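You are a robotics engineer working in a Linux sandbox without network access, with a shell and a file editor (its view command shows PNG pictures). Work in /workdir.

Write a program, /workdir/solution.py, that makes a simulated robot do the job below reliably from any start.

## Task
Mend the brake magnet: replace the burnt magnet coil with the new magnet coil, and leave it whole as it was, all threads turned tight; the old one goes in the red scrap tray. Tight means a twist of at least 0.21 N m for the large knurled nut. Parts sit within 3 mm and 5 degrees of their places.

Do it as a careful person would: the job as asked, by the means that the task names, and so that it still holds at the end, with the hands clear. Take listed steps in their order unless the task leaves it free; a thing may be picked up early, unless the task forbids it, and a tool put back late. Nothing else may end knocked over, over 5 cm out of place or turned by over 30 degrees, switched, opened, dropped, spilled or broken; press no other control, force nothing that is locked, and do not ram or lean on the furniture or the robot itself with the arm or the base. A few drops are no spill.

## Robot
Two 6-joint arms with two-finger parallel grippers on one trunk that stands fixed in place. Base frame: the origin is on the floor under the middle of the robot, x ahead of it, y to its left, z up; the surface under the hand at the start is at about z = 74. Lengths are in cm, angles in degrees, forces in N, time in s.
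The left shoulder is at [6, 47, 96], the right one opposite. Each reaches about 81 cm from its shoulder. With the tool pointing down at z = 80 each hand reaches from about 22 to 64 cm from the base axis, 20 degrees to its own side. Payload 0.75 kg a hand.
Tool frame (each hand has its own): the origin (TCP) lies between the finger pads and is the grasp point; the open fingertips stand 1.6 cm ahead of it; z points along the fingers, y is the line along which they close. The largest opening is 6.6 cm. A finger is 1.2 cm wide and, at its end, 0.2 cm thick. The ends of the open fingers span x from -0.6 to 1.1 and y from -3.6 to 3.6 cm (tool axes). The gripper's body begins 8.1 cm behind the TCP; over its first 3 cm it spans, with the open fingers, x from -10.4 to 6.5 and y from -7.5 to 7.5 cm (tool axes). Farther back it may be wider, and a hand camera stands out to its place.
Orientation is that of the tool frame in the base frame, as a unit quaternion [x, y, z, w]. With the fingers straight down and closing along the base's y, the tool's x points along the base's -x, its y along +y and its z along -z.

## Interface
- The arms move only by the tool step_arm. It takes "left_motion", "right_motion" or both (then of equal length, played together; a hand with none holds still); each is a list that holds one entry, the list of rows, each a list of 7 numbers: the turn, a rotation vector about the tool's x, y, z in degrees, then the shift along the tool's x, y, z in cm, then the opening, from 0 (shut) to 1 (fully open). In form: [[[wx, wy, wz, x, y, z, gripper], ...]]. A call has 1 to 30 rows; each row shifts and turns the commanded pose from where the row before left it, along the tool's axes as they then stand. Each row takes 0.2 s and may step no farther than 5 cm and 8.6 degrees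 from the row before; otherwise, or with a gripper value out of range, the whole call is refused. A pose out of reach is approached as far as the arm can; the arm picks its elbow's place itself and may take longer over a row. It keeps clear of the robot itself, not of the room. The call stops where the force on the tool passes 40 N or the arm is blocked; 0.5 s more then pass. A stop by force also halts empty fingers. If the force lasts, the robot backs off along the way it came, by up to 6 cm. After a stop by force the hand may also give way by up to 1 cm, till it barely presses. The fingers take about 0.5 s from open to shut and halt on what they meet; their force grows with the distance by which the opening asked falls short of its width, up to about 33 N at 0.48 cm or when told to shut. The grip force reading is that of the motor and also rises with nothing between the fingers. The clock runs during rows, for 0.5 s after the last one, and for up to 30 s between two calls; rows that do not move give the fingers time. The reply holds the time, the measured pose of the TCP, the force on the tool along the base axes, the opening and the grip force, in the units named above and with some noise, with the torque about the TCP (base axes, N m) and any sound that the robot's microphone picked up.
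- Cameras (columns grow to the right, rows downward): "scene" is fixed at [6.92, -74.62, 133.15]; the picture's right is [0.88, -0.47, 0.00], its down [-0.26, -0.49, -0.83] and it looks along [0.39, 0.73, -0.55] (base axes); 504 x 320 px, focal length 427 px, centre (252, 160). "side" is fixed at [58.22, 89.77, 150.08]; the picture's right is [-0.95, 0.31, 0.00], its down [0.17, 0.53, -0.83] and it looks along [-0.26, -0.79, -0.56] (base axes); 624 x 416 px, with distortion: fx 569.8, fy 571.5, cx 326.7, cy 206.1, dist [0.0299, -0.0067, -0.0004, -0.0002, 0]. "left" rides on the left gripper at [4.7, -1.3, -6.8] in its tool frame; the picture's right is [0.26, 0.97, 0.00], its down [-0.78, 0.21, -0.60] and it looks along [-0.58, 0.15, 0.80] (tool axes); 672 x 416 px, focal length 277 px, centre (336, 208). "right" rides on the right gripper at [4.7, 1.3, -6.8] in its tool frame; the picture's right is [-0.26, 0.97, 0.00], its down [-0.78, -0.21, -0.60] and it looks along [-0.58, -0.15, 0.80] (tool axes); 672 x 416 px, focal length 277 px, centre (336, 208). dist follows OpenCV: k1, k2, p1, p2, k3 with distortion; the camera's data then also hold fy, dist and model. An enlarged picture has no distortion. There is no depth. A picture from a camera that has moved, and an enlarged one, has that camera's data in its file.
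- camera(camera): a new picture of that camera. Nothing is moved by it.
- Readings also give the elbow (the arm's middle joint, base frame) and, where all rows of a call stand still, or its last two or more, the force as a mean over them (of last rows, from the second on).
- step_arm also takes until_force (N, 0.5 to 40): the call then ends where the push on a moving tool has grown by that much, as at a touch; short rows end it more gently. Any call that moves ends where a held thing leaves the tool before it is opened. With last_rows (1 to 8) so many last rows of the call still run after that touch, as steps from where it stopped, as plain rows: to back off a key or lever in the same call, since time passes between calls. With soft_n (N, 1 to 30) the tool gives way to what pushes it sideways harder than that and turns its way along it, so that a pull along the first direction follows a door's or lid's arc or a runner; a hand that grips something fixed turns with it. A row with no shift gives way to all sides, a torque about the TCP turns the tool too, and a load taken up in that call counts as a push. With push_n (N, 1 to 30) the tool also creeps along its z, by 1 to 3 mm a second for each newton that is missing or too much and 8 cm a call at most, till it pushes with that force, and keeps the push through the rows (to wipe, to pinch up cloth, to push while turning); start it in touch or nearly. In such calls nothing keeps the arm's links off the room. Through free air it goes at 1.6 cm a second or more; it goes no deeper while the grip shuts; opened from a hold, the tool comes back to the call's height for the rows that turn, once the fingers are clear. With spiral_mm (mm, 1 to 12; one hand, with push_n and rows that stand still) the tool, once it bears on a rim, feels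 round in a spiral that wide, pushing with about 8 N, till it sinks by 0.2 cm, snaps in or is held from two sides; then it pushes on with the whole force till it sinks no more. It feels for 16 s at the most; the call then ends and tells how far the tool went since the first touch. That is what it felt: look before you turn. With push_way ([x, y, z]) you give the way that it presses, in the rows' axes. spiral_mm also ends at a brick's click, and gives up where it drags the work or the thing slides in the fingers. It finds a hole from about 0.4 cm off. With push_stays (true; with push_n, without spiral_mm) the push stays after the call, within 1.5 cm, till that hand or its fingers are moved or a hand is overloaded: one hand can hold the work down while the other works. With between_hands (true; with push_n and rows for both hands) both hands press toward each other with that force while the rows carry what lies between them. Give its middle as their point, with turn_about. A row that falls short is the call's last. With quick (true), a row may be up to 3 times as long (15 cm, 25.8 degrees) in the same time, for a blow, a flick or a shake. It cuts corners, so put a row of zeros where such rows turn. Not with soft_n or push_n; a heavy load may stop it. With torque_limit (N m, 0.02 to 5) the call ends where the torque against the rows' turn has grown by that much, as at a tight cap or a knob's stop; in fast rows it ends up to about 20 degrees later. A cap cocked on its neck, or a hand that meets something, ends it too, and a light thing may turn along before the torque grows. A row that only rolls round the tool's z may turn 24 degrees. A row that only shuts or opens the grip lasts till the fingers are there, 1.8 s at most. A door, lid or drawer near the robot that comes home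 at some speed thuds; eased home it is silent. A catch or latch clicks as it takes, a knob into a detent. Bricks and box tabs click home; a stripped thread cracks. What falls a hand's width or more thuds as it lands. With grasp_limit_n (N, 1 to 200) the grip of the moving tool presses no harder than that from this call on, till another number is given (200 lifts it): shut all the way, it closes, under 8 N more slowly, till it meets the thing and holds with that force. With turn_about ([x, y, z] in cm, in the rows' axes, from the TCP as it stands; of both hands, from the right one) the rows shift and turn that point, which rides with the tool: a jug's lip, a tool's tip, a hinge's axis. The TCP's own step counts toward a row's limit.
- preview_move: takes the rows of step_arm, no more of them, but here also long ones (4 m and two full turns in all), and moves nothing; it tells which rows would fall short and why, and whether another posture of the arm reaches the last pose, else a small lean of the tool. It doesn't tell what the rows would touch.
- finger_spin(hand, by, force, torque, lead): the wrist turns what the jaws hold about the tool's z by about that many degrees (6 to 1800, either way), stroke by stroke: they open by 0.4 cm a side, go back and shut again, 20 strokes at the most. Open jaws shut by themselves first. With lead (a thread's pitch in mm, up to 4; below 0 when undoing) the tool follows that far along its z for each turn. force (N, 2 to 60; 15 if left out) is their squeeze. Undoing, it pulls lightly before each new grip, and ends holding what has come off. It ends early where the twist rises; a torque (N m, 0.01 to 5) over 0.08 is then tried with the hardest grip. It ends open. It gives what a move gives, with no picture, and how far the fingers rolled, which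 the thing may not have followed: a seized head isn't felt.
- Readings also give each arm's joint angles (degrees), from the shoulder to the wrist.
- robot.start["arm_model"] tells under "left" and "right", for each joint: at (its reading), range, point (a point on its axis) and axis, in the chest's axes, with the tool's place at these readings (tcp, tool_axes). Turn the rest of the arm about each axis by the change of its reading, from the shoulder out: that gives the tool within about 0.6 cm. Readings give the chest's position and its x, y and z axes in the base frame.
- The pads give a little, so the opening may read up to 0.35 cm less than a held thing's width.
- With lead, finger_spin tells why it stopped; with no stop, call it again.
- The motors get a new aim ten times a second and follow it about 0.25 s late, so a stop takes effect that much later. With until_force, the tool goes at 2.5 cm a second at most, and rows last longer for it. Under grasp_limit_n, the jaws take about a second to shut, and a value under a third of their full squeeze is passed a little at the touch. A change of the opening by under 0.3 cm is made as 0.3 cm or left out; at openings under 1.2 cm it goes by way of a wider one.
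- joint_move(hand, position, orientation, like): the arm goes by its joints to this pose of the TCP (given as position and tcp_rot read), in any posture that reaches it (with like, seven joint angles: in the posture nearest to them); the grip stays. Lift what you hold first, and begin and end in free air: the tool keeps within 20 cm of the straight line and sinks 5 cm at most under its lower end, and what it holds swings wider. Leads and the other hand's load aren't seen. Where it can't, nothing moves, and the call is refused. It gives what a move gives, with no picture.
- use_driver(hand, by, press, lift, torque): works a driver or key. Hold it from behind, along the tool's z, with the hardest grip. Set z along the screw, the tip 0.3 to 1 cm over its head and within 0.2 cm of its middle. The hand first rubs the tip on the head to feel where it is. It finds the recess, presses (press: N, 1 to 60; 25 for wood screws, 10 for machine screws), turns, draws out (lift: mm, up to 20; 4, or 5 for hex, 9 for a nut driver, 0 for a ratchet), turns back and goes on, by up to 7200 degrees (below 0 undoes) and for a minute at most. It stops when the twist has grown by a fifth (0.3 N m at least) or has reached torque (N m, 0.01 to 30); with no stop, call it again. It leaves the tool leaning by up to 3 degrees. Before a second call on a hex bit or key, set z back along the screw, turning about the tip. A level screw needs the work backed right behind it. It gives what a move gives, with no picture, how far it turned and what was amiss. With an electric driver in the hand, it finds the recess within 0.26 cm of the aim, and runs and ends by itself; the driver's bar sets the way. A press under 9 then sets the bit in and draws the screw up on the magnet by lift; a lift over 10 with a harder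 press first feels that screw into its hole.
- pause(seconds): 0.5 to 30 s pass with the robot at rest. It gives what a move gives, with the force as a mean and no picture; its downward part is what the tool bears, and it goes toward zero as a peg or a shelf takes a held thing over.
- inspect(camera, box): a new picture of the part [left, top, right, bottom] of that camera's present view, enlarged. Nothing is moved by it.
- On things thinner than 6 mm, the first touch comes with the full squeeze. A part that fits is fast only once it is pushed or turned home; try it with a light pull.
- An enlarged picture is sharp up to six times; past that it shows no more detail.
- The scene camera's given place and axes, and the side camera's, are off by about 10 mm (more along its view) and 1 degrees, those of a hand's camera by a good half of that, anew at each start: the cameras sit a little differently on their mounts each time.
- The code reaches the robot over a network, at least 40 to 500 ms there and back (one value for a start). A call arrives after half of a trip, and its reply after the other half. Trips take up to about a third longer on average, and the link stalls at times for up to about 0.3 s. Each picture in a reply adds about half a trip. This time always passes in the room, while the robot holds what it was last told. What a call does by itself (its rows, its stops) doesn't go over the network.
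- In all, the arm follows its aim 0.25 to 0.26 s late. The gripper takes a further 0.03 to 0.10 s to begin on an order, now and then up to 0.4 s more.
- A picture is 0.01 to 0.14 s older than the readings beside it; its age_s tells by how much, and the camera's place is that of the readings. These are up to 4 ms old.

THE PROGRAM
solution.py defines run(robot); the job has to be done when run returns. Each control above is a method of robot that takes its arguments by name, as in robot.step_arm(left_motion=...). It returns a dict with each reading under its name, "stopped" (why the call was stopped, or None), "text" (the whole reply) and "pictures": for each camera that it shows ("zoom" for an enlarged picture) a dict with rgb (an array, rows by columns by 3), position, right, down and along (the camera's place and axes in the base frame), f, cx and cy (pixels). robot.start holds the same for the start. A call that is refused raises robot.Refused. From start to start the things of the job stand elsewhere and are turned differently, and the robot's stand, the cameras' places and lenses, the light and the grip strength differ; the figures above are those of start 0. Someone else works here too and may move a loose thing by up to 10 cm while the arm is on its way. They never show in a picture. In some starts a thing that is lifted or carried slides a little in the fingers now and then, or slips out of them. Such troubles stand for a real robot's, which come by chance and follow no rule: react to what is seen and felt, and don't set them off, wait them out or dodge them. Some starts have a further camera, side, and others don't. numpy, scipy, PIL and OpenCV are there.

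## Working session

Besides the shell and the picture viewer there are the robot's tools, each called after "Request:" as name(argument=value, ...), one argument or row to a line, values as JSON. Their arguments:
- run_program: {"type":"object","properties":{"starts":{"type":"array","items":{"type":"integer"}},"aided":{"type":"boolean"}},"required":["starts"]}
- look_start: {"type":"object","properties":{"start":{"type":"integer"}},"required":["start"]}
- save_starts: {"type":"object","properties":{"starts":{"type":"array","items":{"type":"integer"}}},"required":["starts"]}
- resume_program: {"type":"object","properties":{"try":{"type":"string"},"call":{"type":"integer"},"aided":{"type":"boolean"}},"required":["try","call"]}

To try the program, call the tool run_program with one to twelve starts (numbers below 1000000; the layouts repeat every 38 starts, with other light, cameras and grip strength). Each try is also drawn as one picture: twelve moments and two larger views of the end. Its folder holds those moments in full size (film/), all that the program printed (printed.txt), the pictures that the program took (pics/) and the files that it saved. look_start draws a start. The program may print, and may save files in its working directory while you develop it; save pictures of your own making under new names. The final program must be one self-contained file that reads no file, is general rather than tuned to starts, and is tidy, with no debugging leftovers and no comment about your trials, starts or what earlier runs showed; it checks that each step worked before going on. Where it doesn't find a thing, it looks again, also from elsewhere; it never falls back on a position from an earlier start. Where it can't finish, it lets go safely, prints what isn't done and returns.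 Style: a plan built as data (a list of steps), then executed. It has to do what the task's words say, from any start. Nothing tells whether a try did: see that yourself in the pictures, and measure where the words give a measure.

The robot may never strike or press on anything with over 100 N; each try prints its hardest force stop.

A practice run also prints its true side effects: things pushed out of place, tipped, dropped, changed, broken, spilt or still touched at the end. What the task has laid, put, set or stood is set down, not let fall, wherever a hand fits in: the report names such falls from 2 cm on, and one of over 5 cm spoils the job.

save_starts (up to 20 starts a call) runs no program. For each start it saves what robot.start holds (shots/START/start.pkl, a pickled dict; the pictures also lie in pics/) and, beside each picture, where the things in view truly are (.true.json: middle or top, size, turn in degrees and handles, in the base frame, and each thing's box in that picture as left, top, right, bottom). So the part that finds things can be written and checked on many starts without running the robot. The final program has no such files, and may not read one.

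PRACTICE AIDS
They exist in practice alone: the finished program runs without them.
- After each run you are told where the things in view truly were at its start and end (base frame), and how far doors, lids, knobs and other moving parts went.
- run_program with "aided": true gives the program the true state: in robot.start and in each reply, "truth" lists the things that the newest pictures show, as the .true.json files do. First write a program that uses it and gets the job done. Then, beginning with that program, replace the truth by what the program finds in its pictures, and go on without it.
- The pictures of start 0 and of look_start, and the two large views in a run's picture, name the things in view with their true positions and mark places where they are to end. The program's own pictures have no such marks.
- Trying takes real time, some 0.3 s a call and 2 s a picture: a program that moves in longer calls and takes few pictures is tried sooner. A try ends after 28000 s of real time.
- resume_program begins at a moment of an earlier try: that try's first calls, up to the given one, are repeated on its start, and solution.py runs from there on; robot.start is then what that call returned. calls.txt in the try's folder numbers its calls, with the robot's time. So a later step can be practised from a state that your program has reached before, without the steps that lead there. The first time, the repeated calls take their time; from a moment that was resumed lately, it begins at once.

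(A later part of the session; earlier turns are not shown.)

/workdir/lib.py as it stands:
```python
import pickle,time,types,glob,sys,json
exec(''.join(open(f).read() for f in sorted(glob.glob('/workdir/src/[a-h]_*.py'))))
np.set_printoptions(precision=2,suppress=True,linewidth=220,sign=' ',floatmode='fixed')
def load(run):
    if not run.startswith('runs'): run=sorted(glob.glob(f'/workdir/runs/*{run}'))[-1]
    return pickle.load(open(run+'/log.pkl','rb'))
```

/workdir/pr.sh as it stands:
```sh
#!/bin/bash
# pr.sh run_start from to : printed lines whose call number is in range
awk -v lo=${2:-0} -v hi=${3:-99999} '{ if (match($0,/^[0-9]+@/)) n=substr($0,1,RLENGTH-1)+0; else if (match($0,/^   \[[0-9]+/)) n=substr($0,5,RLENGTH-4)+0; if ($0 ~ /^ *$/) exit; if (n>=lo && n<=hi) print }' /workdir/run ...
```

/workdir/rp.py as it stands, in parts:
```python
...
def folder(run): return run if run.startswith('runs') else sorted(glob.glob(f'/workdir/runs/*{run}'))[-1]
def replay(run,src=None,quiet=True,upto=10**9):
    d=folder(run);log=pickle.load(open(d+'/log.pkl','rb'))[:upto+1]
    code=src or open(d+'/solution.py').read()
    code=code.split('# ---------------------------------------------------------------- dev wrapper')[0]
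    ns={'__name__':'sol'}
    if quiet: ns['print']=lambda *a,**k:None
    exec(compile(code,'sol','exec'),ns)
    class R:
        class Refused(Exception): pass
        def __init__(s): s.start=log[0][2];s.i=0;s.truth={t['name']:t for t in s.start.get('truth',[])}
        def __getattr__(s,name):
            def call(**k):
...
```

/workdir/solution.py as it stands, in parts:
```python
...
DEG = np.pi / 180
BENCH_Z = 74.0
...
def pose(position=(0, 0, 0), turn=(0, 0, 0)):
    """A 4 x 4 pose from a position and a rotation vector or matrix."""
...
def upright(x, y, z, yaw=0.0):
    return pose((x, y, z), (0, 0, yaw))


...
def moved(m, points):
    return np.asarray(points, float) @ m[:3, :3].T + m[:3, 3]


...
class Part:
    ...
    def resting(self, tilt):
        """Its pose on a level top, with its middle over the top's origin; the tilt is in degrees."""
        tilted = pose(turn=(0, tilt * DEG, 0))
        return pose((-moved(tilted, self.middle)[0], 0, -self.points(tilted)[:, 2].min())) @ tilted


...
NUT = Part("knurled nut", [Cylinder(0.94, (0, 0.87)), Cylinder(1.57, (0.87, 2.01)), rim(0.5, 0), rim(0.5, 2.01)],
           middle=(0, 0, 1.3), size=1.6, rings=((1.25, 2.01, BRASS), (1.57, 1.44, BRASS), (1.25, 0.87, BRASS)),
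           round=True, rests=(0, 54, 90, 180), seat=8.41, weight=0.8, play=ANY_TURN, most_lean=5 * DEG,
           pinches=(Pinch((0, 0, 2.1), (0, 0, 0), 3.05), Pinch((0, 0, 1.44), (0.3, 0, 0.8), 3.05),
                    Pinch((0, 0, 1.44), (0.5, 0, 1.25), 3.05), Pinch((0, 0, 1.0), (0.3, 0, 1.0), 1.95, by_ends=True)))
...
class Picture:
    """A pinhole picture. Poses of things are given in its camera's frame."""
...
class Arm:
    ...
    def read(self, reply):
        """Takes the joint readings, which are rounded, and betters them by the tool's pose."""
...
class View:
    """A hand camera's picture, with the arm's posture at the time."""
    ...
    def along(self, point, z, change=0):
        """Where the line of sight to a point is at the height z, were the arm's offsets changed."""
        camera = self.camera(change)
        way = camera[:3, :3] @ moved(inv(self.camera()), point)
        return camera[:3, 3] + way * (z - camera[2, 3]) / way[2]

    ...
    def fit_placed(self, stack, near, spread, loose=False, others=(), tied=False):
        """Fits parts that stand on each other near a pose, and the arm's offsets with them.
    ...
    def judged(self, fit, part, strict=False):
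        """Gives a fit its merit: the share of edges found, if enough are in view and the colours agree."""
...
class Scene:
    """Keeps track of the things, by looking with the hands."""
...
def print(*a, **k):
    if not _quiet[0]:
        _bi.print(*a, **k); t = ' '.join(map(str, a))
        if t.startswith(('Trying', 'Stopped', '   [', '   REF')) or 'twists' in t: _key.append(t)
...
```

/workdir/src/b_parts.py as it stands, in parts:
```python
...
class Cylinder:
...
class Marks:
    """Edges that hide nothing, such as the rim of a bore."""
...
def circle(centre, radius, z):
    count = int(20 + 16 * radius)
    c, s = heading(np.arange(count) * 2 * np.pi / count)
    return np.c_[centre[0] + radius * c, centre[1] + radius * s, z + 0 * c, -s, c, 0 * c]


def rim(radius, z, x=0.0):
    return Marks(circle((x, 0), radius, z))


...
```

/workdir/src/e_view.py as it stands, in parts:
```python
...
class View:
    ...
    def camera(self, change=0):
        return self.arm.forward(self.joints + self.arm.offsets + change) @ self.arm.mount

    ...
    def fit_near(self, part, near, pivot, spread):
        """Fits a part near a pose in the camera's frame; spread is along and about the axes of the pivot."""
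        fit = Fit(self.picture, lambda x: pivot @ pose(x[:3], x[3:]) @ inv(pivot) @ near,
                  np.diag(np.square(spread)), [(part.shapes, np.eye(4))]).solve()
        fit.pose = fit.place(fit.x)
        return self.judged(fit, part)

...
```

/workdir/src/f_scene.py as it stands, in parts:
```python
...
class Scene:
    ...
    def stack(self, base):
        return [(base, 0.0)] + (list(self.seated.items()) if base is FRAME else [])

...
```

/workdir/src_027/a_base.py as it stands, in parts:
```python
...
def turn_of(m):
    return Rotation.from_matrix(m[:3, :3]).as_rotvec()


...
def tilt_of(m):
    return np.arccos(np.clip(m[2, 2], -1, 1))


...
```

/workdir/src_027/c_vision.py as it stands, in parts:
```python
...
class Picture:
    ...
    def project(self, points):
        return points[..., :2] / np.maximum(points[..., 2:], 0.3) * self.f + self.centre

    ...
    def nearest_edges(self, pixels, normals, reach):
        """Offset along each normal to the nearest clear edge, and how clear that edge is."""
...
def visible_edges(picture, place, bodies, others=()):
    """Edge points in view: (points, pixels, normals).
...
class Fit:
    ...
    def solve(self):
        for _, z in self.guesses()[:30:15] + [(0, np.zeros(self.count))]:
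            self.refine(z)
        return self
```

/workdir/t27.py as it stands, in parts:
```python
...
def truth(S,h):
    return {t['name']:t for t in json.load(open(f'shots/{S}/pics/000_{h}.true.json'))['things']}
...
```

```bash
cd /workdir && grep -n "Trying\|=====\|^Done\|   \[" runs/029_start24/printed.txt | cut -c1-150 | head -90
```

```text
10:Done: look over the bench
11:16@56 next_leg ===== knurled nut > bench left pinch 0 lean -0 turn -60 efforts 0.2 0.1 tilt 0 [ 37.5  44. ]
15:   [46 step_arm t=157.0] stopped in row 5 (left hand): the held thing left the tool; the commanded pose is now the  ['heard: thud']
16:Trying again: stopped in row 5 (left hand): the held thing left the tool
19:53@168 next_leg ===== knurled nut > bench left pinch 1 lean -0 turn -15 efforts 3.8 1.1 tilt 0 [ 37.5  44. ]
22:   [61 step_arm t=202.1] stopped in row 2 (left hand): the force on the tool passed its limit at 40 N (the readings []
24:Trying again: stopped in row 2 (left hand): the force on the tool passed its limit at 40 N (the readings are from after the stop)
26:66@208 next_leg ===== knurled nut > bench left pinch 0 lean -0 turn 0 efforts 1.0 0.1 tilt 0 [ 37.5  44. ]
33:Done: take off the nut
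34:87@263 next_leg ===== yoke plate > bench left pinch 0 lean -7 turn 0 efforts 1.5 0.5 tilt 0 [ 49.5  45.5]
40:Done: take off the yoke plate
41:105@296 next_leg ===== burnt coil > scrap tray left pinch 0 lean -14 turn -25 efforts 2.0 1.4 tilt 0 
49:Done: put the burnt coil in the scrap tray
50:121@326 next_leg ===== new coil > bench right pinch 0 lean 38 turn -165 efforts 10.6 6.1 tilt 0 [ 36.  -10.5]
56:139@365 next_leg ===== new coil > magnet frame right pinch 0 lean -28 turn 15 efforts 4.9 14.1 tilt 0 
83:Done: fit the new coil
84:188@453 next_leg ===== yoke plate > magnet frame left pinch 0 lean -7 turn 0 efforts 0.5 1.8 tilt 0 
98:Done: refit the yoke plate
99:215@500 next_leg ===== knurled nut > magnet frame left pinch 0 lean -0 turn 0 efforts 0.1 0.4 tilt 0 
102:Trying again: the knurled nut is not where it was
104:224@516 next_leg ===== knurled nut > magnet frame left pinch 0 lean -0 turn 15 efforts 0.1 0.4 tilt 0 
114:Trying again: the magnet frame is not where it was
118:253@579 next_leg ===== knurled nut > magnet frame left pinch 0 lean -0 turn -15 efforts 0.1 0.1 tilt 0 
122:   [265 step_arm t=596.1] stopped in row 1 (left hand): the force on the tool passed its limit at 40 N (the readings []
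123:Trying again: stopped in row 1 (left hand): the force on the tool passed its limit at 40 N (the readings are from after the stop)
125:270@602 next_leg ===== knurled nut > magnet frame left pinch 0 lean -0 turn -15 efforts 0.1 0.1 tilt 0 
160:Trying again: the knurled nut sits askew in the fingers
164:Trying again: the knurled nut is not where it was
166:366@774 next_leg ===== knurled nut > magnet frame left pinch 0 lean -0 turn 0 efforts 0.1 0.5 tilt 0 
198:Trying again: the knurled nut does not go onto the stud
202:Trying again: the knurled nut is not where it was
204:452@934 next_leg ===== knurled nut > magnet frame left pinch 0 lean -0 turn 0 efforts 0.1 0.5 tilt 0 
213:Trying again: the magnet frame is not where it was
217:474@993 next_leg ===== knurled nut > magnet frame left pinch 0 lean -0 turn 0 efforts 0.1 0.8 tilt 0 
235:Trying again: the knurled nut sits badly in the fingers
240:Trying again: the knurled nut is not where it was
242:534@1100 next_leg ===== knurled nut > magnet frame left pinch 0 lean -0 turn 0 efforts 0.1 0.6 tilt 0 
251:Trying again: the magnet frame is not where it was
255:555@1155 next_leg ===== knurled nut > magnet frame left pinch 0 lean -0 turn -15 efforts 0.1 0.1 tilt 0 
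259:   [567 step_arm t=1171.6] stopped in row 1 (left hand): the force on the tool passed its limit at 40 N (the readings []
260:Trying again: stopped in row 1 (left hand): the force on the tool passed its limit at 40 N (the readings are from after the stop)
262:572@1177 next_leg ===== knurled nut > magnet frame left pinch 0 lean -0 turn -15 efforts 0.1 0.1 tilt 0 
271:Trying again: the magnet frame is not where it was
275:595@1234 next_leg ===== knurled nut > magnet frame left pinch 0 lean -0 turn 0 efforts 0.1 0.0 tilt 0 
286:Trying again: the magnet frame is not where it was
292:Trying again: the magnet frame is not where it was
293:   [567 step_arm t=1171.6] stopped in row 1 (left hand): the force on the tool passed its limit at 40 N (the readings []
294:Trying again: stopped in row 1 (left hand): the force on the tool passed its limit at 40 N (the readings are from after the stop)
295:Trying again: the magnet frame is not where it was
296:Trying again: the magnet frame is not where it was
```

```bash
cd /workdir && ./pr.sh 029_start24 40 87 170; echo ...;  ./pr.sh 029_start24 139 188 170; echo ...; ./pr.sh 029_start24 215 300 170
```

```text
44@152 comes_off True z 86.38
   [46 step_arm t=157.0] stopped in row 5 (left hand): the held thing left the tool; the commanded pose is now the  ['heard: thud']
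Trying again: stopped in row 5 (left hand): the held thing left the tool
50@165 confirm magnet frame l True m0.75/0.75/654 [ 42.02   2.82  74.  ] y7.6 t0 T[42.8, 3.1, 78.7] -84.0 0
53@168 spot knurled nut l True m0.77/0.77/98 [ 40.43  21.78  74.8 ] y0.0 t1 STRAY True T[41.4, 22.1, 75.0] 155.0 180
53@168 next_leg ===== knurled nut > bench left pinch 1 lean -0 turn -15 efforts 3.8 1.1 tilt 0 [ 37.5  44. ]
55@193 confirm knurled nut l True m0.65/0.65/101 [ 40.82  21.69  74.51] y-0.0 t1 STRAY True T[41.4, 22.1, 75.0] 155.0 180
57@196 confirm knurled nut l True m0.65/0.65/105 [ 40.77  21.7   74.65] y0.0 t1 STRAY True T[41.4, 22.1, 75.0] 155.0 180
   [61 step_arm t=202.1] stopped in row 2 (left hand): the force on the tool passed its limit at 40 N (the readings []
61@202 !! settle stopped in row 2 (left hand): the force on the tool passed its limit at 40 N (the readings are from after the stop)
Trying again: stopped in row 2 (left hand): the force on the tool passed its limit at 40 N (the readings are from after the stop)
66@208 spot knurled nut l True m0.78/0.78/108 [ 40.91  21.72  75.3 ] y0.0 t0 T[41.4, 22.1, 75.0] 155.0 180
66@208 next_leg ===== knurled nut > bench left pinch 0 lean -0 turn 0 efforts 1.0 0.1 tilt 0 [ 37.5  44. ]
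68@233 confirm knurled nut l True m0.67/0.67/106 [ 40.81  21.71  75.3 ] y0.0 t0 T[41.4, 22.1, 75.0] 155.0 180
70@235 confirm knurled nut l True m0.65/0.65/105 [ 40.84  21.68  75.3 ] y0.0 t0 T[41.4, 22.1, 75.0] 155.0 180
77@245 settle 0.1 miss [ 0.08 -0.13  0.19]
81@254 check_hold [-0.05  0.01  2.31] lean -1.6 rel [  0.57  41.13   2.9 ] tilt 1.8 yaw -7.3 T[37.5, 44.0, 78.1] 151.0 179
84@259 lower True to 0.00 rel [ 1.09 41.43 -0.15] tilt 0.4 yaw -8.0
87@263 confirm knurled nut l True m0.71/0.71/106 [ 37.62  43.99  75.3 ] y-0.4 t0 T[37.9, 44.3, 75.0] 150.0 180
Done: take off the nut
87@263 next_leg ===== yoke plate > bench left pinch 0 lean -7 turn 0 efforts 1.5 0.5 tilt 0 [ 49.5  45.5]
...
139@365 confirm new coil r True m0.64/0.64/97 [ 36.15 -10.4   76.51] y0.3 t0 T[35.4, -10.3, 76.5] 35.0 0
139@365 next_leg ===== new coil > magnet frame right pinch 0 lean -28 turn 15 efforts 4.9 14.1 tilt 0 
141@372 confirm new coil r True m0.68/0.68/250 [ 36.01 -10.57  76.51] y0.3 t0 T[35.4, -10.3, 76.5] 35.0 0
143@374 confirm new coil r True m0.51/0.51/241 [ 36.08 -10.61  76.51] y0.3 t0 T[35.4, -10.3, 76.5] 35.0 0
148@384 check_hold [ 2.1  -0.08  3.84] lean -28.2 rel [ 2.12 -6.08 11.01] tilt 1.3 yaw 24.9 T[44.5, -2.6, 87.6] 53.0 1
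148@384 confirm magnet frame r True m0.60/0.60/293 [ 43.43   2.75  74.  ] y9.1 t0 T[42.8, 3.1, 78.7] -84.0 0
149@384 check_hold [ 2.11 -0.06  3.82] lean -28.3 rel [ 0.99 -5.81 11.09] tilt 1.2 yaw 24.5 T[44.5, -2.5, 87.6] 53.0 1
149@384 confirm magnet frame r True m0.55/0.55/294 [ 43.44   2.75  74.  ] y9.0 t0 T[42.8, 3.1, 78.7] -84.0 0
152@390 check_hold [ 2.12 -0.05  3.81] lean -28.4 rel [ 0.13 -0.   10.69] tilt 0.5 yaw 24.8 T[42.7, 2.9, 87.2] 53.0 1
152@390 confirm magnet frame r True m0.58/0.58/180 [ 43.59   2.92  74.  ] y8.1 t0 T[42.8, 3.1, 78.7] -84.0 0
158@399 settle 0.05 miss [ 0.06 -0.07  0.11]
159@401 lower True to 8.80 rel [-0.    0.07  8.85] tilt 0.2 yaw 24.9
160@403 lower True to 7.15 rel [ 0.07  0.08  7.18] tilt 0.2 yaw 25.1
161@404 lower True to 5.50 rel [ 0.18  0.07  5.54] tilt 0.2 yaw 25.0
162@406 lower True to 3.85 rel [ 0.15  0.07  3.8 ] tilt 0.2 yaw 24.9
167@422 lower False to 2.20 rel [ 0.16 -0.06  2.76] tilt 1.0 yaw 21.6
170@426 check_hold [ 2.43 -0.02  4.27] lean -27.0 rel [ 2.74 -5.44 10.82] tilt 11.1 yaw 22.7 T[46.4, -1.6, 87.4] 45.0 11
170@426 confirm magnet frame r True m0.51/0.51/254 [ 43.63   2.86  74.  ] y9.4 t0 T[42.8, 3.1, 78.7] -84.0 0
174@431 check_hold [ 2.43 -0.03  4.28] lean -27.0 rel [  0.05   0.16  10.35] tilt 6.0 yaw 24.0 T[42.9, 3.3, 86.9] 47.0 6
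174@431 confirm magnet frame r True m0.76/0.76/127 [ 43.62   3.1   74.  ] y8.4 t0 T[42.8, 3.1, 78.7] -84.0 0
180@440 settle 0.05 miss [ 0.09 -0.01  0.04]
181@442 lower True to 8.80 rel [ 0.07  0.1   8.93] tilt 4.9 yaw 24.2
182@443 lower True to 7.15 rel [ 0.01  0.    6.93] tilt 4.1 yaw 24.2
183@445 lower True to 5.50 rel [ 0.04 -0.08  5.45] tilt 3.2 yaw 24.5
184@446 lower True to 3.85 rel [-0.03 -0.1   3.63] tilt 1.7 yaw 24.9
185@448 lower True to 2.20 rel [ 0.12 -0.01  2.21] tilt 0.3 yaw 25.0
188@453 confirm magnet frame r True m0.43/0.43/436 [ 43.7    3.12  74.  ] y8.1 t0 T[42.8, 3.1, 78.7] -84.0 0
188@453 check_seat m0.66/0.66/192 [ 0.03  0.04  0.05] [ 0.28 -0.46  0.  ] T[42.8, 3.2, 78.7] 47.0 0
Done: fit the new coil
188@453 next_leg ===== yoke plate > magnet frame left pinch 0 lean -7 turn 0 efforts 0.5 1.8 tilt 0 
...
215@500 confirm magnet frame l True m0.66/0.66/478 [ 42.23   2.79  74.  ] y8.9 t0 T[42.8, 3.1, 78.7] -84.0 0
215@500 check_seat m0.91/0.91/193 [-0.03 -0.01  0.07] [-0.51  0.69 -0.16] T[44.3, 3.2, 81.8] -84.0 0
Done: refit the yoke plate
215@500 next_leg ===== knurled nut > magnet frame left pinch 0 lean -0 turn 0 efforts 0.1 0.4 tilt 0 
217@506 confirm knurled nut l True m0.58/0.58/106 [ 37.64  44.18  75.3 ] y-0.4 t0 T[37.9, 44.3, 75.0] 150.0 180
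219@509 confirm knurled nut l False m0.03/0.00/105 [ 37.64  44.18  75.3 ] y-0.4 t0 T[33.9, 51.8, 75.0] 157.0 180
Trying again: the knurled nut is not where it was
224@516 spot knurled nut l True m0.74/0.74/108 [ 33.65  51.59  75.3 ] y0.0 t0 T[33.9, 51.8, 75.0] 157.0 180
224@516 next_leg ===== knurled nut > magnet frame left pinch 0 lean -0 turn 15 efforts 0.1 0.4 tilt 0 
226@533 confirm knurled nut l True m0.65/0.65/106 [ 34.03  51.59  75.3 ] y0.0 t0 T[33.9, 51.8, 75.0] 157.0 180
228@536 confirm knurled nut l True m0.62/0.62/105 [ 34.02  51.57  75.3 ] y0.0 t0 T[33.9, 51.8, 75.0] 157.0 180
235@545 settle 0.1 miss [ 0.19 -0.02  0.11]
239@555 check_hold [ 0.07 -0.04  2.02] lean 1.7 rel [-5.25 -2.82 11.3 ] tilt 1.4 yaw -59.7 T[38.3, -0.6, 85.6] 91.0 179
239@555 confirm magnet frame l True m0.53/0.53/523 [ 41.83   2.95  74.  ] y9.3 t0 T[42.8, 3.1, 78.7] -84.0 0
240@555 check_hold [ 0.09 -0.04  2.02] lean 1.4 rel [-4.92 -3.17 11.3 ] tilt 1.7 yaw -60.1 T[38.3, -0.6, 85.6] 91.0 179
240@555 confirm magnet frame l True m0.46/0.46/523 [ 41.87   2.88  74.  ] y9.6 t0 T[42.8, 3.1, 78.7] -84.0 0
246@565 check_hold [ 0.18 -0.01  2.25] lean -4.9 rel [-0.14 -0.25 10.  ] tilt 6.5 yaw 94.3 T[42.2, 3.4, 84.5] -115.0 176
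246@565 confirm magnet frame l False m0.36/0.36/335 [ 41.87   2.88  74.  ] y9.6 t0 T[42.8, 3.1, 78.7] -84.0 0
Trying again: the magnet frame is not where it was
248@572 check_hold [ 0.32 -0.04  2.45] lean -8.8 rel [  2.85  41.13   3.39] tilt 4.0 yaw 5.7 T[37.8, 44.4, 78.2] 155.0 174
250@576 lower True to 0.00 rel [  3.1   41.1    0.02] tilt 0.3 yaw 5.5
253@579 confirm knurled nut l True m0.63/0.63/106 [ 38.03  43.73  75.3 ] y15.0 t0 T[37.8, 44.2, 75.0] 154.0 180
253@579 next_leg ===== knurled nut > magnet frame left pinch 0 lean -0 turn -15 efforts 0.1 0.1 tilt 0 
255@584 confirm knurled nut l True m0.69/0.69/107 [ 38.04  43.38  75.3 ] y15.0 t0 T[37.8, 44.2, 75.0] 154.0 180
257@586 confirm knurled nut l True m0.58/0.58/106 [ 38.03  43.66  75.3 ] y15.0 t0 T[37.8, 44.2, 75.0] 154.0 180
264@595 settle 0.1 miss [ 0.12  0.02  0.2 ]
   [265 step_arm t=596.1] stopped in row 1 (left hand): the force on the tool passed its limit at 40 N (the readings []
Trying again: stopped in row 1 (left hand): the force on the tool passed its limit at 40 N (the readings are from after the stop)
270@602 spot knurled nut l True m0.78/0.78/108 [ 37.19  42.7   75.3 ] y-0.0 t0 T[37.8, 44.2, 75.0] 154.0 180
270@602 next_leg ===== knurled nut > magnet frame left pinch 0 lean -0 turn -15 efforts 0.1 0.1 tilt 0 
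272@615 confirm knurled nut l True m0.70/0.70/106 [ 37.18  42.82  75.3 ] y-0.0 t0 T[37.8, 44.2, 75.0] 154.0 180
274@618 confirm knurled nut l True m0.59/0.59/106 [ 37.28  42.89  75.3 ] y-0.0 t0 T[37.8, 44.2, 75.0] 154.0 180
281@627 settle 0.1 miss [ 0.17  0.07  0.21]
285@636 check_hold [-0.01 -0.04  2.16] lean 0.5 rel [  5.13   3.15  10.69] tilt 0.3 yaw -59.2 T[47.5, 7.1, 85.1] 124.0 176
285@636 confirm magnet frame l False m0.36/0.36/475 [ 41.87   2.88  74.  ] y9.6 t0 T[42.8, 3.1, 78.7] -84.0 0
288@639 spot magnet frame l True m0.76/0.76/629 [ 41.97   3.24  74.  ] y8.3 t0 T[42.8, 3.1, 78.7] -84.0 0
290@645 check_hold [-0.03 -0.01  2.23] lean 0.4 rel [-5.14 -2.9  11.23] tilt 0.6 yaw -59.3 T[38.1, -0.5, 86.5] 124.0 177
290@645 confirm magnet frame l True m0.63/0.63/511 [ 42.19   2.96  74.  ] y7.4 t0 T[42.8, 3.1, 78.7] -84.0 0
291@645 check_hold [-0.05 -0.01  2.31] lean -0.2 rel [-5.13 -2.96 10.97] tilt 0.8 yaw -59.3 T[38.1, -0.5, 86.5] 124.0 177
291@645 confirm magnet frame l True m0.66/0.66/513 [ 42.26   2.86  74.  ] y7.8 t0 T[42.8, 3.1, 78.7] -84.0 0
296@654 check_hold [-0.03 -0.01  2.27] lean -0.4 rel [ 0.06 -0.05 10.33] tilt 0.1 yaw 96.2 T[42.8, 3.3, 85.8] -81.0 178
296@654 confirm magnet frame l True m0.78/0.78/347 [ 42.22   2.65  74.  ] y7.4 t0 T[42.8, 3.1, 78.7] -84.0 0
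299@659 settle 0.05 miss [-0.04  0.01 -0.01]
```

```bash
cd /workdir && cat m2.py mont.py | head -30; python3 - <<'E'
import pickle,numpy as np,cv2
def pics(run,idx):
    log=pickle.load(open(f'runs/{run}/log.pkl','rb'));return [cv2.putText(np.ascontiguousarray(list(log[i][2]['pictures'].values())[0]['rgb']).copy(),str(i),(4,24),0,.8,(255,255,0),2) for i in idx]
ims=pics('029_start24',(53,57,66,239))+pics('029_start35',(174,180))
cv2.imwrite('v/a.png',np.vstack([np.hstack(ims[:3]),np.hstack(ims[3:6])])[...,::-1])
E
```

```text
import sys,glob,cv2
from mont import mont
# usage: m2.py out cols scale files...
out,cols,scale=sys.argv[1],int(sys.argv[2]),float(sys.argv[3])
ims=[]
for f in sys.argv[4:]:
    im=cv2.imread(f)[:,:,::-1].copy(); cv2.putText(im,f.split('/')[-1][:-4],(4,14),0,.5,(0,255,0),1); ims.append(im)
mont(ims,cols,out,scale)
import pickle,numpy as np,cv2,sys
def mont(ims,cols,name,scale=1):
    h=max(i.shape[0] for i in ims);w=max(i.shape[1] for i in ims)
    rows=(len(ims)+cols-1)//cols
    M=np.zeros((rows*h,cols*w,3),np.uint8)
    for k,i in enumerate(ims):
        M[k//cols*h:k//cols*h+i.shape[0],k%cols*w:k%cols*w+i.shape[1]]=i
    if scale!=1: M=cv2.resize(M,None,fx=scale,fy=scale,interpolation=cv2.INTER_AREA)
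    cv2.imwrite(name,M[:,:,::-1])
if __name__=='__main__':
    for cam in ['scene','side','left']:
        for a in (0,12,24):
            ims=[]
            for s in range(a,a+12):
                d=pickle.load(open(f'shots/{s}/start.pkl','rb'))
                im=d['pictures'][cam]['rgb'].copy()
                cv2.putText(im,str(s),(5,20),0,.7,(255,255,0),2)
                ims.append(im)
            mont(ims,3,f'v/{cam}{a}.png')
```

View /workdir/v/a.png

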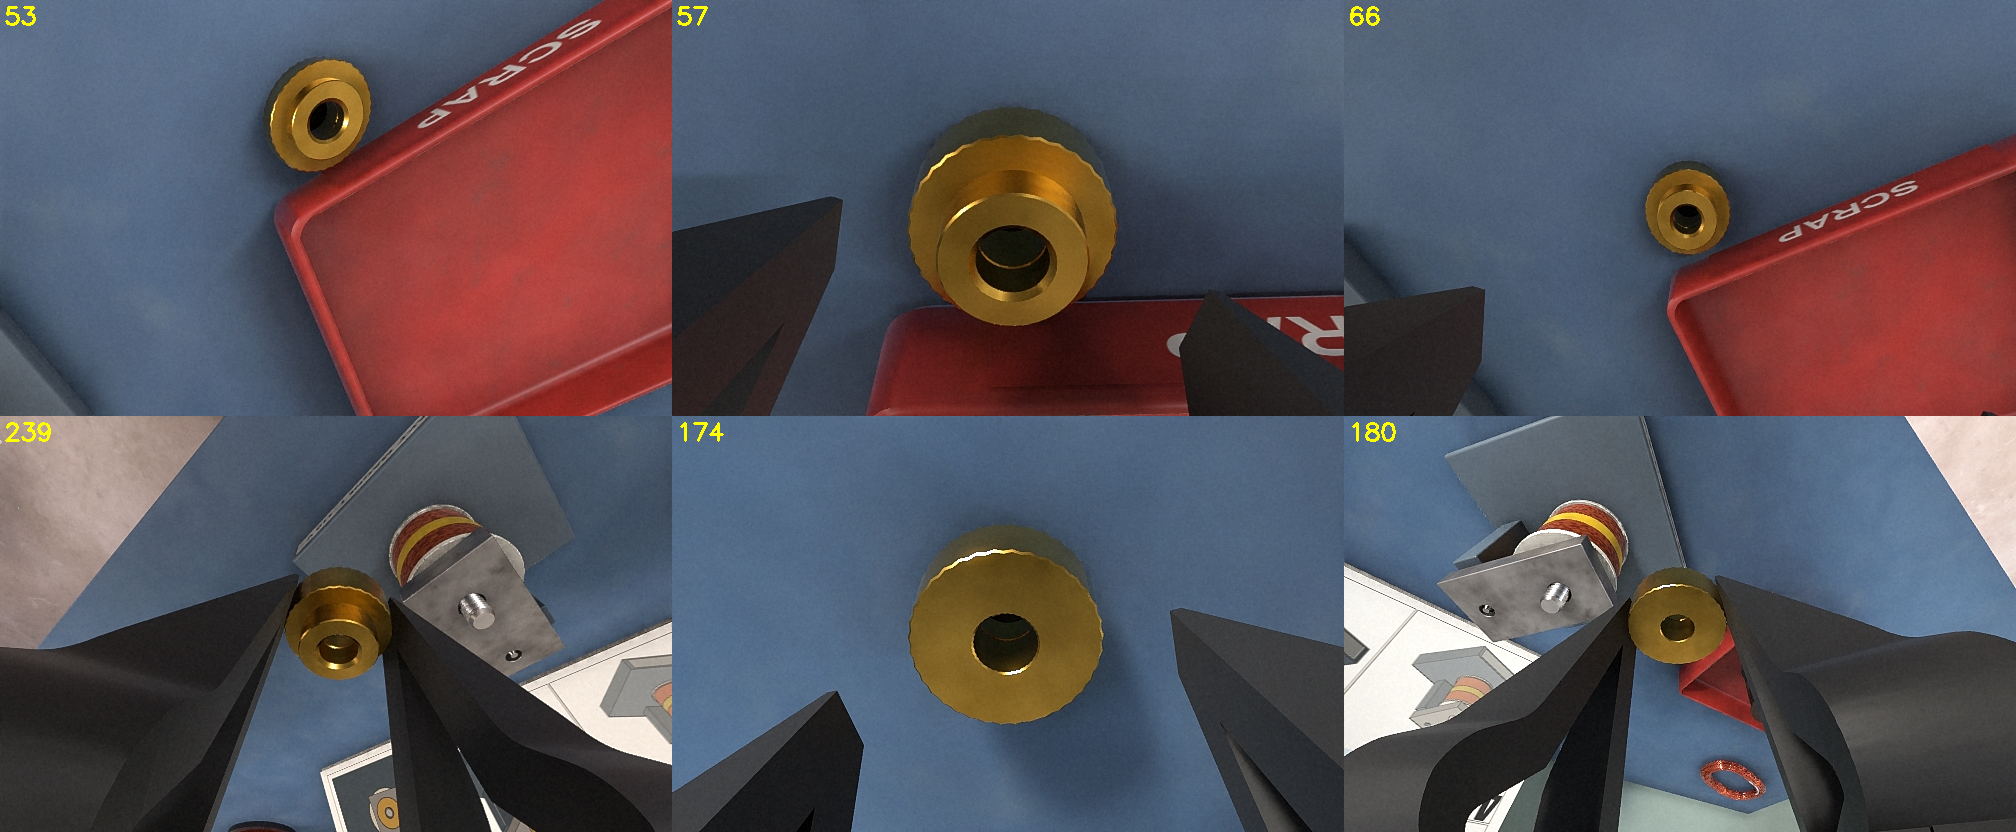

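```bash
cd /workdir && cat > t49.py <<'E'
# dump nut views (View objects incl. arm state) for offline work
from rp import *
run=sys.argv[1];upto=int(sys.argv[2])
src=open(folder(run)+'/solution.py').read().split('# ---------------------------------------------------------------- dev wrapper')[0]
src+='''
import copy;KEEP=[]
def _keep(view,point):
    a=view.arm;p=view.picture
    KEEP.append(dict(i=a.robot.i,hand=a.name,joints=view.joints,offsets=a.offsets,cov=a.offsets_covariance,mount=a.mount,colour=a.bench_colour,rgb=p.rgb,f=p.f,centre=p.centre,covered=p.covered,point=point,truth=a.robot.truth.get('large knurled nut')))
_sp=Scene.spot
def _s(self,view,thing,point,anyhow=False):
    if thing is NUT:_keep(view,point)
    return _sp(self,view,thing,point,anyhow)
Scene.spot=_s
_cf=Scene.confirm
def _c(self,view,thing,*a,**k):
    if thing is NUT:_keep(view,moved(self.at[NUT],NUT.middle))
    return _cf(self,view,thing,*a,**k)
Scene.confirm=_c
'''
ns=replay(run,src,upto=upto);pickle.dump((ns['LOG'][0][2],ns['KEEP']),open(f'nut_{run}.pkl','wb'));print([(k['i'],k['truth'] and k['truth']['tilt']) for k in ns['KEEP']])
E
(timeout 570 python3 t49.py 029_start24 280 > v/o1.txt 2>&1 &) ; for r in 029_start35 029_start37; do timeout 280 python3 t49.py $r 180; done; cat v/o1.txt
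cat > t50.py <<'E'
from lib import *
import pickle,sys,glob
def views(f):
    start,K=pickle.load(open(f,'rb'))
    class R: pass
    R.start=start;arms={}
    for k in K:
        a=arms.get(k['hand']) or arms.setdefault(k['hand'],Arm(R,k['hand'],[]))
        a.joints,a.offsets,a.offsets_covariance,a.mount,a.bench_colour=k['joints'],k['offsets'],k['cov'],k['mount'],k['colour']
        p=Picture(dict(rgb=k['rgb'],f=k['f'],cx=k['centre'][0]+.5,cy=k['centre'][1]+.5,position=(0,0,0),right=(1,0,0),down=(0,1,0),along=(0,0,1)));p.covered=k['covered']
        yield k,View(a,p)
if __name__=='__main__':
  for f in sys.argv[1:]:
    for k,v in views(f):
        out=[]
        for height,tilt in product((0,1.5),(0,180)):
            near=upright(0,0,BENCH_Z+height)@NUT.resting(tilt);m=moved(near,NUT.middle);near=pose(v.along(k['point'],m[2])-m)@near
            fit=v.judged(v.fit_placed([(NUT,0)],near,(.9,10*DEG),height>0,tied=True),NUT,True);out.append(f'h{height} t{tilt} m{fit.match:.2f}/{fit.merit:.2f}/{fit.points}')
        print(k['i'],k['truth'] and k['truth']['tilt'],f'f{k["f"]:.0f}',*out,sep=' | ')
E
python3 t50.py nut_029_start24.pkl nut_029_start35.pkl
```

```text
[(62, 0), (172, 0), (174, 0)]
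[(56, 0), (168, 0), (170, 0)]Traceback (most recent call last):
  File "/workdir/t50.py", line 14, in <module>
    for k,v in views(f):
               ~~~~~^^^
  File "/workdir/t50.py", line 4, in views
    start,K=pickle.load(open(f,'rb'))
                        ~~~~^^^^^^^^
FileNotFoundError: [Errno 2] No such file or directory: 'nut_029_start24.pkl'
```

```bash
cd /workdir && sleep 45; cat v/o1.txt; python3 t50.py nut_029_start24.pkl nut_029_start35.pkl
```

```text
[(53, 180), (55, 180), (57, 180), (66, 180), (68, 180), (70, 180), (87, 180), (217, 180), (219, 180), (224, 180), (226, 180), (228, 180), (253, 180), (255, 180), (257, 180), (270, 180), (272, 180), (274, 180)]
53 | 180 | f693 | h0 t0 m0.48/0.48/101 | h0 t180 m0.50/0.50/162 | h1.5 t0 m0.64/0.64/90 | h1.5 t180 m0.59/0.59/136
55 | 180 | f277 | h0 t0 m0.51/0.51/106 | h0 t180 m0.53/0.53/167 | h1.5 t0 m0.61/0.61/94 | h1.5 t180 m0.58/0.58/146
57 | 180 | f693 | h0 t0 m0.33/0.33/105 | h0 t180 m0.41/0.41/166 | h1.5 t0 m0.45/0.45/106 | h1.5 t180 m0.33/0.33/164
66 | 180 | f693 | h0 t0 m0.78/0.78/108 | h0 t180 m0.57/0.57/169 | h1.5 t0 m0.66/0.66/88 | h1.5 t180 m0.60/0.60/137
68 | 180 | f277 | h0 t0 m0.67/0.67/106 | h0 t180 m0.50/0.50/169 | h1.5 t0 m0.67/0.67/99 | h1.5 t180 m0.66/0.66/146
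70 | 180 | f695 | h0 t0 m0.66/0.66/105 | h0 t180 m0.25/0.25/167 | h1.5 t0 m0.66/0.66/105 | h1.5 t180 m0.37/0.37/165
87 | 180 | f693 | h0 t0 m0.71/0.71/106 | h0 t180 m0.21/0.21/167 | h1.5 t0 m0.74/0.74/106 | h1.5 t180 m0.47/0.47/166
217 | 180 | f277 | h0 t0 m0.58/0.58/106 | h0 t180 m0.61/0.61/168 | h1.5 t0 m0.69/0.69/94 | h1.5 t180 m0.65/0.65/146
219 | 180 | f693 | h0 t0 m0.03/0.00/105 | h0 t180 m0.02/0.00/167 | h1.5 t0 m0.02/0.00/94 | h1.5 t180 m0.02/0.00/153
224 | 180 | f693 | h0 t0 m0.74/0.74/108 | h0 t180 m0.54/0.54/168 | h1.5 t0 m0.78/0.78/107 | h1.5 t180 m0.61/0.61/137
226 | 180 | f277 | h0 t0 m0.65/0.65/106 | h0 t180 m0.59/0.59/169 | h1.5 t0 m0.68/0.68/100 | h1.5 t180 m0.68/0.68/151
228 | 180 | f693 | h0 t0 m0.62/0.62/105 | h0 t180 m0.31/0.31/166 | h1.5 t0 m0.66/0.66/105 | h1.5 t180 m0.36/0.36/165
253 | 180 | f693 | h0 t0 m0.62/0.62/106 | h0 t180 m0.22/0.22/169 | h1.5 t0 m0.72/0.72/106 | h1.5 t180 m0.41/0.41/166
255 | 180 | f277 | h0 t0 m0.71/0.71/107 | h0 t180 m0.41/0.41/167 | h1.5 t0 m0.68/0.68/94 | h1.5 t180 m0.68/0.68/146
257 | 180 | f691 | h0 t0 m0.54/0.54/106 | h0 t180 m0.23/0.23/167 | h1.5 t0 m0.61/0.61/106 | h1.5 t180 m0.35/0.35/165
270 | 180 | f693 | h0 t0 m0.78/0.78/108 | h0 t180 m0.50/0.50/148 | h1.5 t0 m0.78/0.78/107 | h1.5 t180 m0.53/0.53/148
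272 | 180 | f277 | h0 t0 m0.70/0.70/106 | h0 t180 m0.51/0.51/168 | h1.5 t0 m0.66/0.66/98 | h1.5 t180 m0.65/0.65/147
274 | 180 | f693 | h0 t0 m0.62/0.62/106 | h0 t180 m0.23/0.23/166 | h1.5 t0 m0.43/0.43/105 | h1.5 t180 m0.38/0.38/166
62 | 0 | f695 | h0 t0 m0.63/0.63/105 | h0 t180 m0.21/0.21/166 | h1.5 t0 m0.63/0.63/105 | h1.5 t180 m0.46/0.46/137
172 | 0 | f277 | h0 t0 m0.82/0.82/107 | h0 t180 m0.34/0.34/168 | h1.5 t0 m0.94/0.94/90 | h1.5 t180 m0.61/0.61/137
174 | 0 | f691 | h0 t0 m0.60/0.60/106 | h0 t180 m0.16/0.16/166 | h1.5 t0 m0.60/0.60/106 | h1.5 t180 m0.42/0.42/166
```

```bash
cd /workdir && cat > t51.py <<'E'
from t50 import *
ims=[]
for k,v in views('nut_029_start24.pkl'):
    if k['i'] not in (53,57,66,70,224,257): continue
    best=None
    for dz in (0,.5,1,1.5,-.5):
        near=upright(0,0,BENCH_Z+dz)@NUT.resting(180);m=moved(near,NUT.middle);near=pose(v.along(k['point'],m[2])-m)@near
        c=inv(v.camera())@near
        f=v.fit_near(NUT,c,c,[.5,.5,.4,1*DEG,1*DEG,.1*DEG])
        if best is None or f.match>best.match: best=f
    f=best;_,px,_=visible_edges(v.picture,f.pose,f.bodies);c=px.mean(0);r=abs(px-c).max()*1.25;s=330/r
    M=np.array([[s,0,330-s*c[0]],[0,s,330-s*c[1]]]);im=cv2.warpAffine(v.picture.rgb,M,(660,660),flags=cv2.INTER_CUBIC)
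    for u in px: cv2.circle(im,tuple(np.round(M@(*u,1)).astype(int).tolist()),2,(0,255,255),-1)
    cv2.putText(im,f"{k['i']} m{f.match:.2f} z{(v.camera()@f.pose)[2,3]-74-2.01:.2f}",(4,24),0,.8,(255,255,0),2);ims.append(im)
cv2.imwrite('v/a.png',cv2.resize(np.vstack([np.hstack(ims[:3]),np.hstack(ims[3:6])]),None,fx=.8,fy=.8,interpolation=cv2.INTER_AREA)[...,::-1])
E
python3 t51.py
```

```text
(no output)
```

View /workdir/v/a.png

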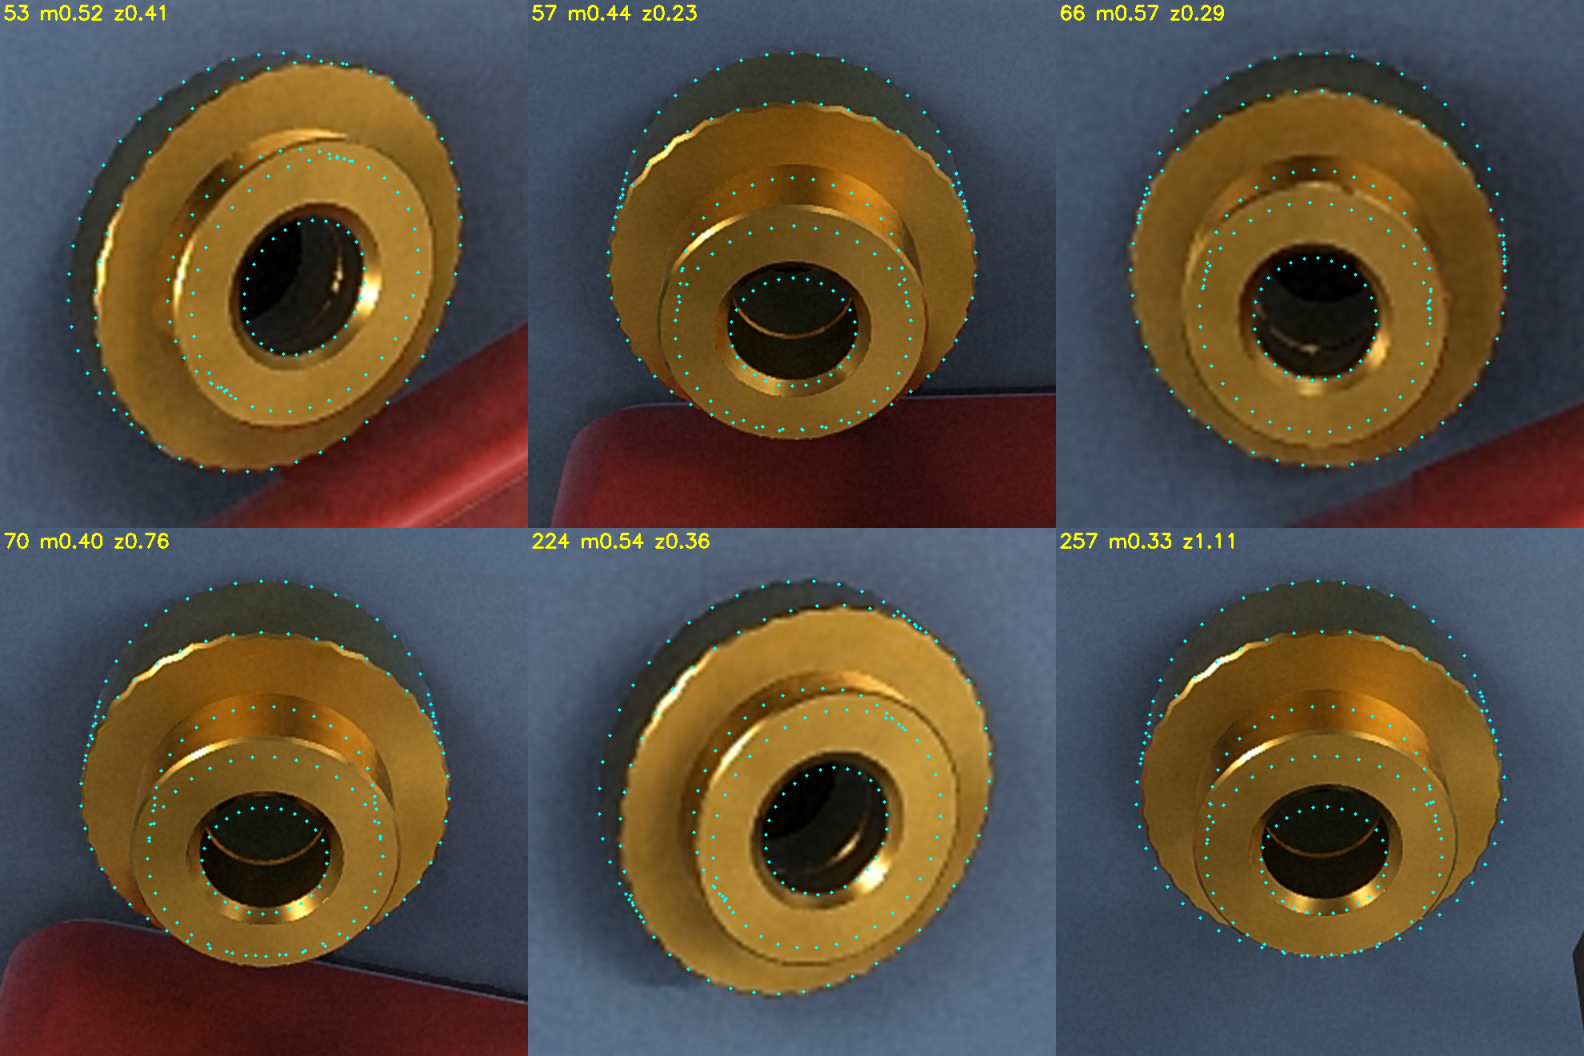

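```bash
cd /workdir && cat > t52.py <<'E'
from t50 import *
# a = head underside z, collar r, collar face z, bore r (collar side), bore z, top bore r, top bore z, head top z(edge)
def shapes(a): return [Cylinder(a[1],(a[2],a[0])),Cylinder(1.57,(a[0],2.01)),Marks(circle((0,0),a[3],a[4])),rim(a[5],a[6])]
a=np.array([.9,1.08,.05,.53,.12,.52,2.0]);n=len(a)
P=[];T=[];G=[]
for f in glob.glob('nut_*.pkl'):
  for k,v in views(f):
    if k['f']<400 or k['i']==219: continue
    tilt=k['truth']['tilt'];part=replace(NUT,shapes=shapes(a));best=None
    for dz in (0,.5,1,-.5):
        near=upright(0,0,BENCH_Z+dz)@NUT.resting(tilt);m=moved(near,NUT.middle);near=pose(v.along(k['point'],m[2])-m)@near
        c=inv(v.camera())@near;ft=v.fit_near(part,c,c,[.5,.5,.4,1*DEG,1*DEG,.1*DEG])
        if best is None or ft.match>best.match: best=ft
    v.picture.edge_maps={};P.append(v.picture);T.append(best.pose);G.append(c)
for it,reach in enumerate((6,5,4,3,3,3)):
    H=np.eye(n)*100.;g=np.zeros(n);keep=[];ms=[]
    for p,t,t0 in zip(P,T,G):
        X,px,nn=visible_edges(p,t,[(shapes(a),np.eye(4))]);r=np.hypot(X[:,0],X[:,1]);D=np.zeros((len(X),3,n));e=lambda u,w:abs(u-w)<1e-6
        rad=X[:,:2]/r[:,None];hb=e(r,a[3])&e(X[:,2],a[4]);tb=e(r,a[5])&e(X[:,2],a[6]);co=e(r,a[1])
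        D[e(X[:,2],a[0]),2,0]=1;D[co,:2,1]=rad[co];D[co&e(X[:,2],a[2]),2,2]=1;D[hb,:2,3]=rad[hb];D[hb,2,4]=1;D[tb,:2,5]=rad[tb];D[tb,2,6]=1
        Ja=np.stack([((p.project(moved(t,X+1e-4*D[:,:,k]))-px)*nn).sum(1)/1e-4 for k in range(n)],1)
        Jp=np.stack([((p.project(moved(t@pose(q[:3],q[3:]),X))-px)*nn).sum(1)/1e-4 for q in 1e-4*np.eye(6)],1)
        o,c=p.nearest_edges(px,nn,reach);w=c/(1+(o/(reach/2.5))**2)**2/2;ms.append(np.mean(c*(abs(o)<.9)))
        W=np.diag([4]*3+[1/(1*DEG)**2]*3);off=np.r_[0,0,0,turn_of(inv(t)@t0)]
        A=Jp.T@(w[:,None]*Jp)+W;B=Jp.T@(w[:,None]*Ja);b=Jp.T@(w*o)+W@off
        H+=Ja.T@(w[:,None]*Ja)-B.T@np.linalg.solve(A,B);g+=Ja.T@(w*o)-B.T@np.linalg.solve(A,b);keep.append((A,B,b))
    da=np.linalg.solve(H,g);a=a+da
    for k,(A,B,b) in enumerate(keep): q=np.linalg.solve(A,b-B@da);T[k]=T[k]@pose(q[:3],q[3:])
    print(a,np.mean(ms).round(3))
print(np.array(ms));print(np.array([tilt_of(inv(t)@g)/DEG for t,g in zip(T,G)]))
E
python3 t52.py
```

```text
[ 0.88  1.08  0.05  0.53  0.12  0.53  2.01] 0.774
[ 0.88  1.07  0.06  0.53  0.12  0.53  2.01] 0.793
[ 0.88  1.07  0.06  0.53  0.12  0.53  2.01] 0.797
[ 0.88  1.07  0.06  0.53  0.12  0.53  2.01] 0.796
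[ 0.88  1.07  0.06  0.53  0.12  0.53  2.01] 0.801
[ 0.88  1.07  0.06  0.53  0.12  0.53  2.01] 0.801
[ 0.86  0.71  0.87  0.68  0.68  0.84  0.69  0.78  0.74  0.88  0.75  0.91  0.89  0.88  0.88]
[ 0.34  0.74  0.50  0.67  0.54  0.72  0.32  0.78  0.46  1.26  1.45  0.39  0.22  0.16  0.25]
```

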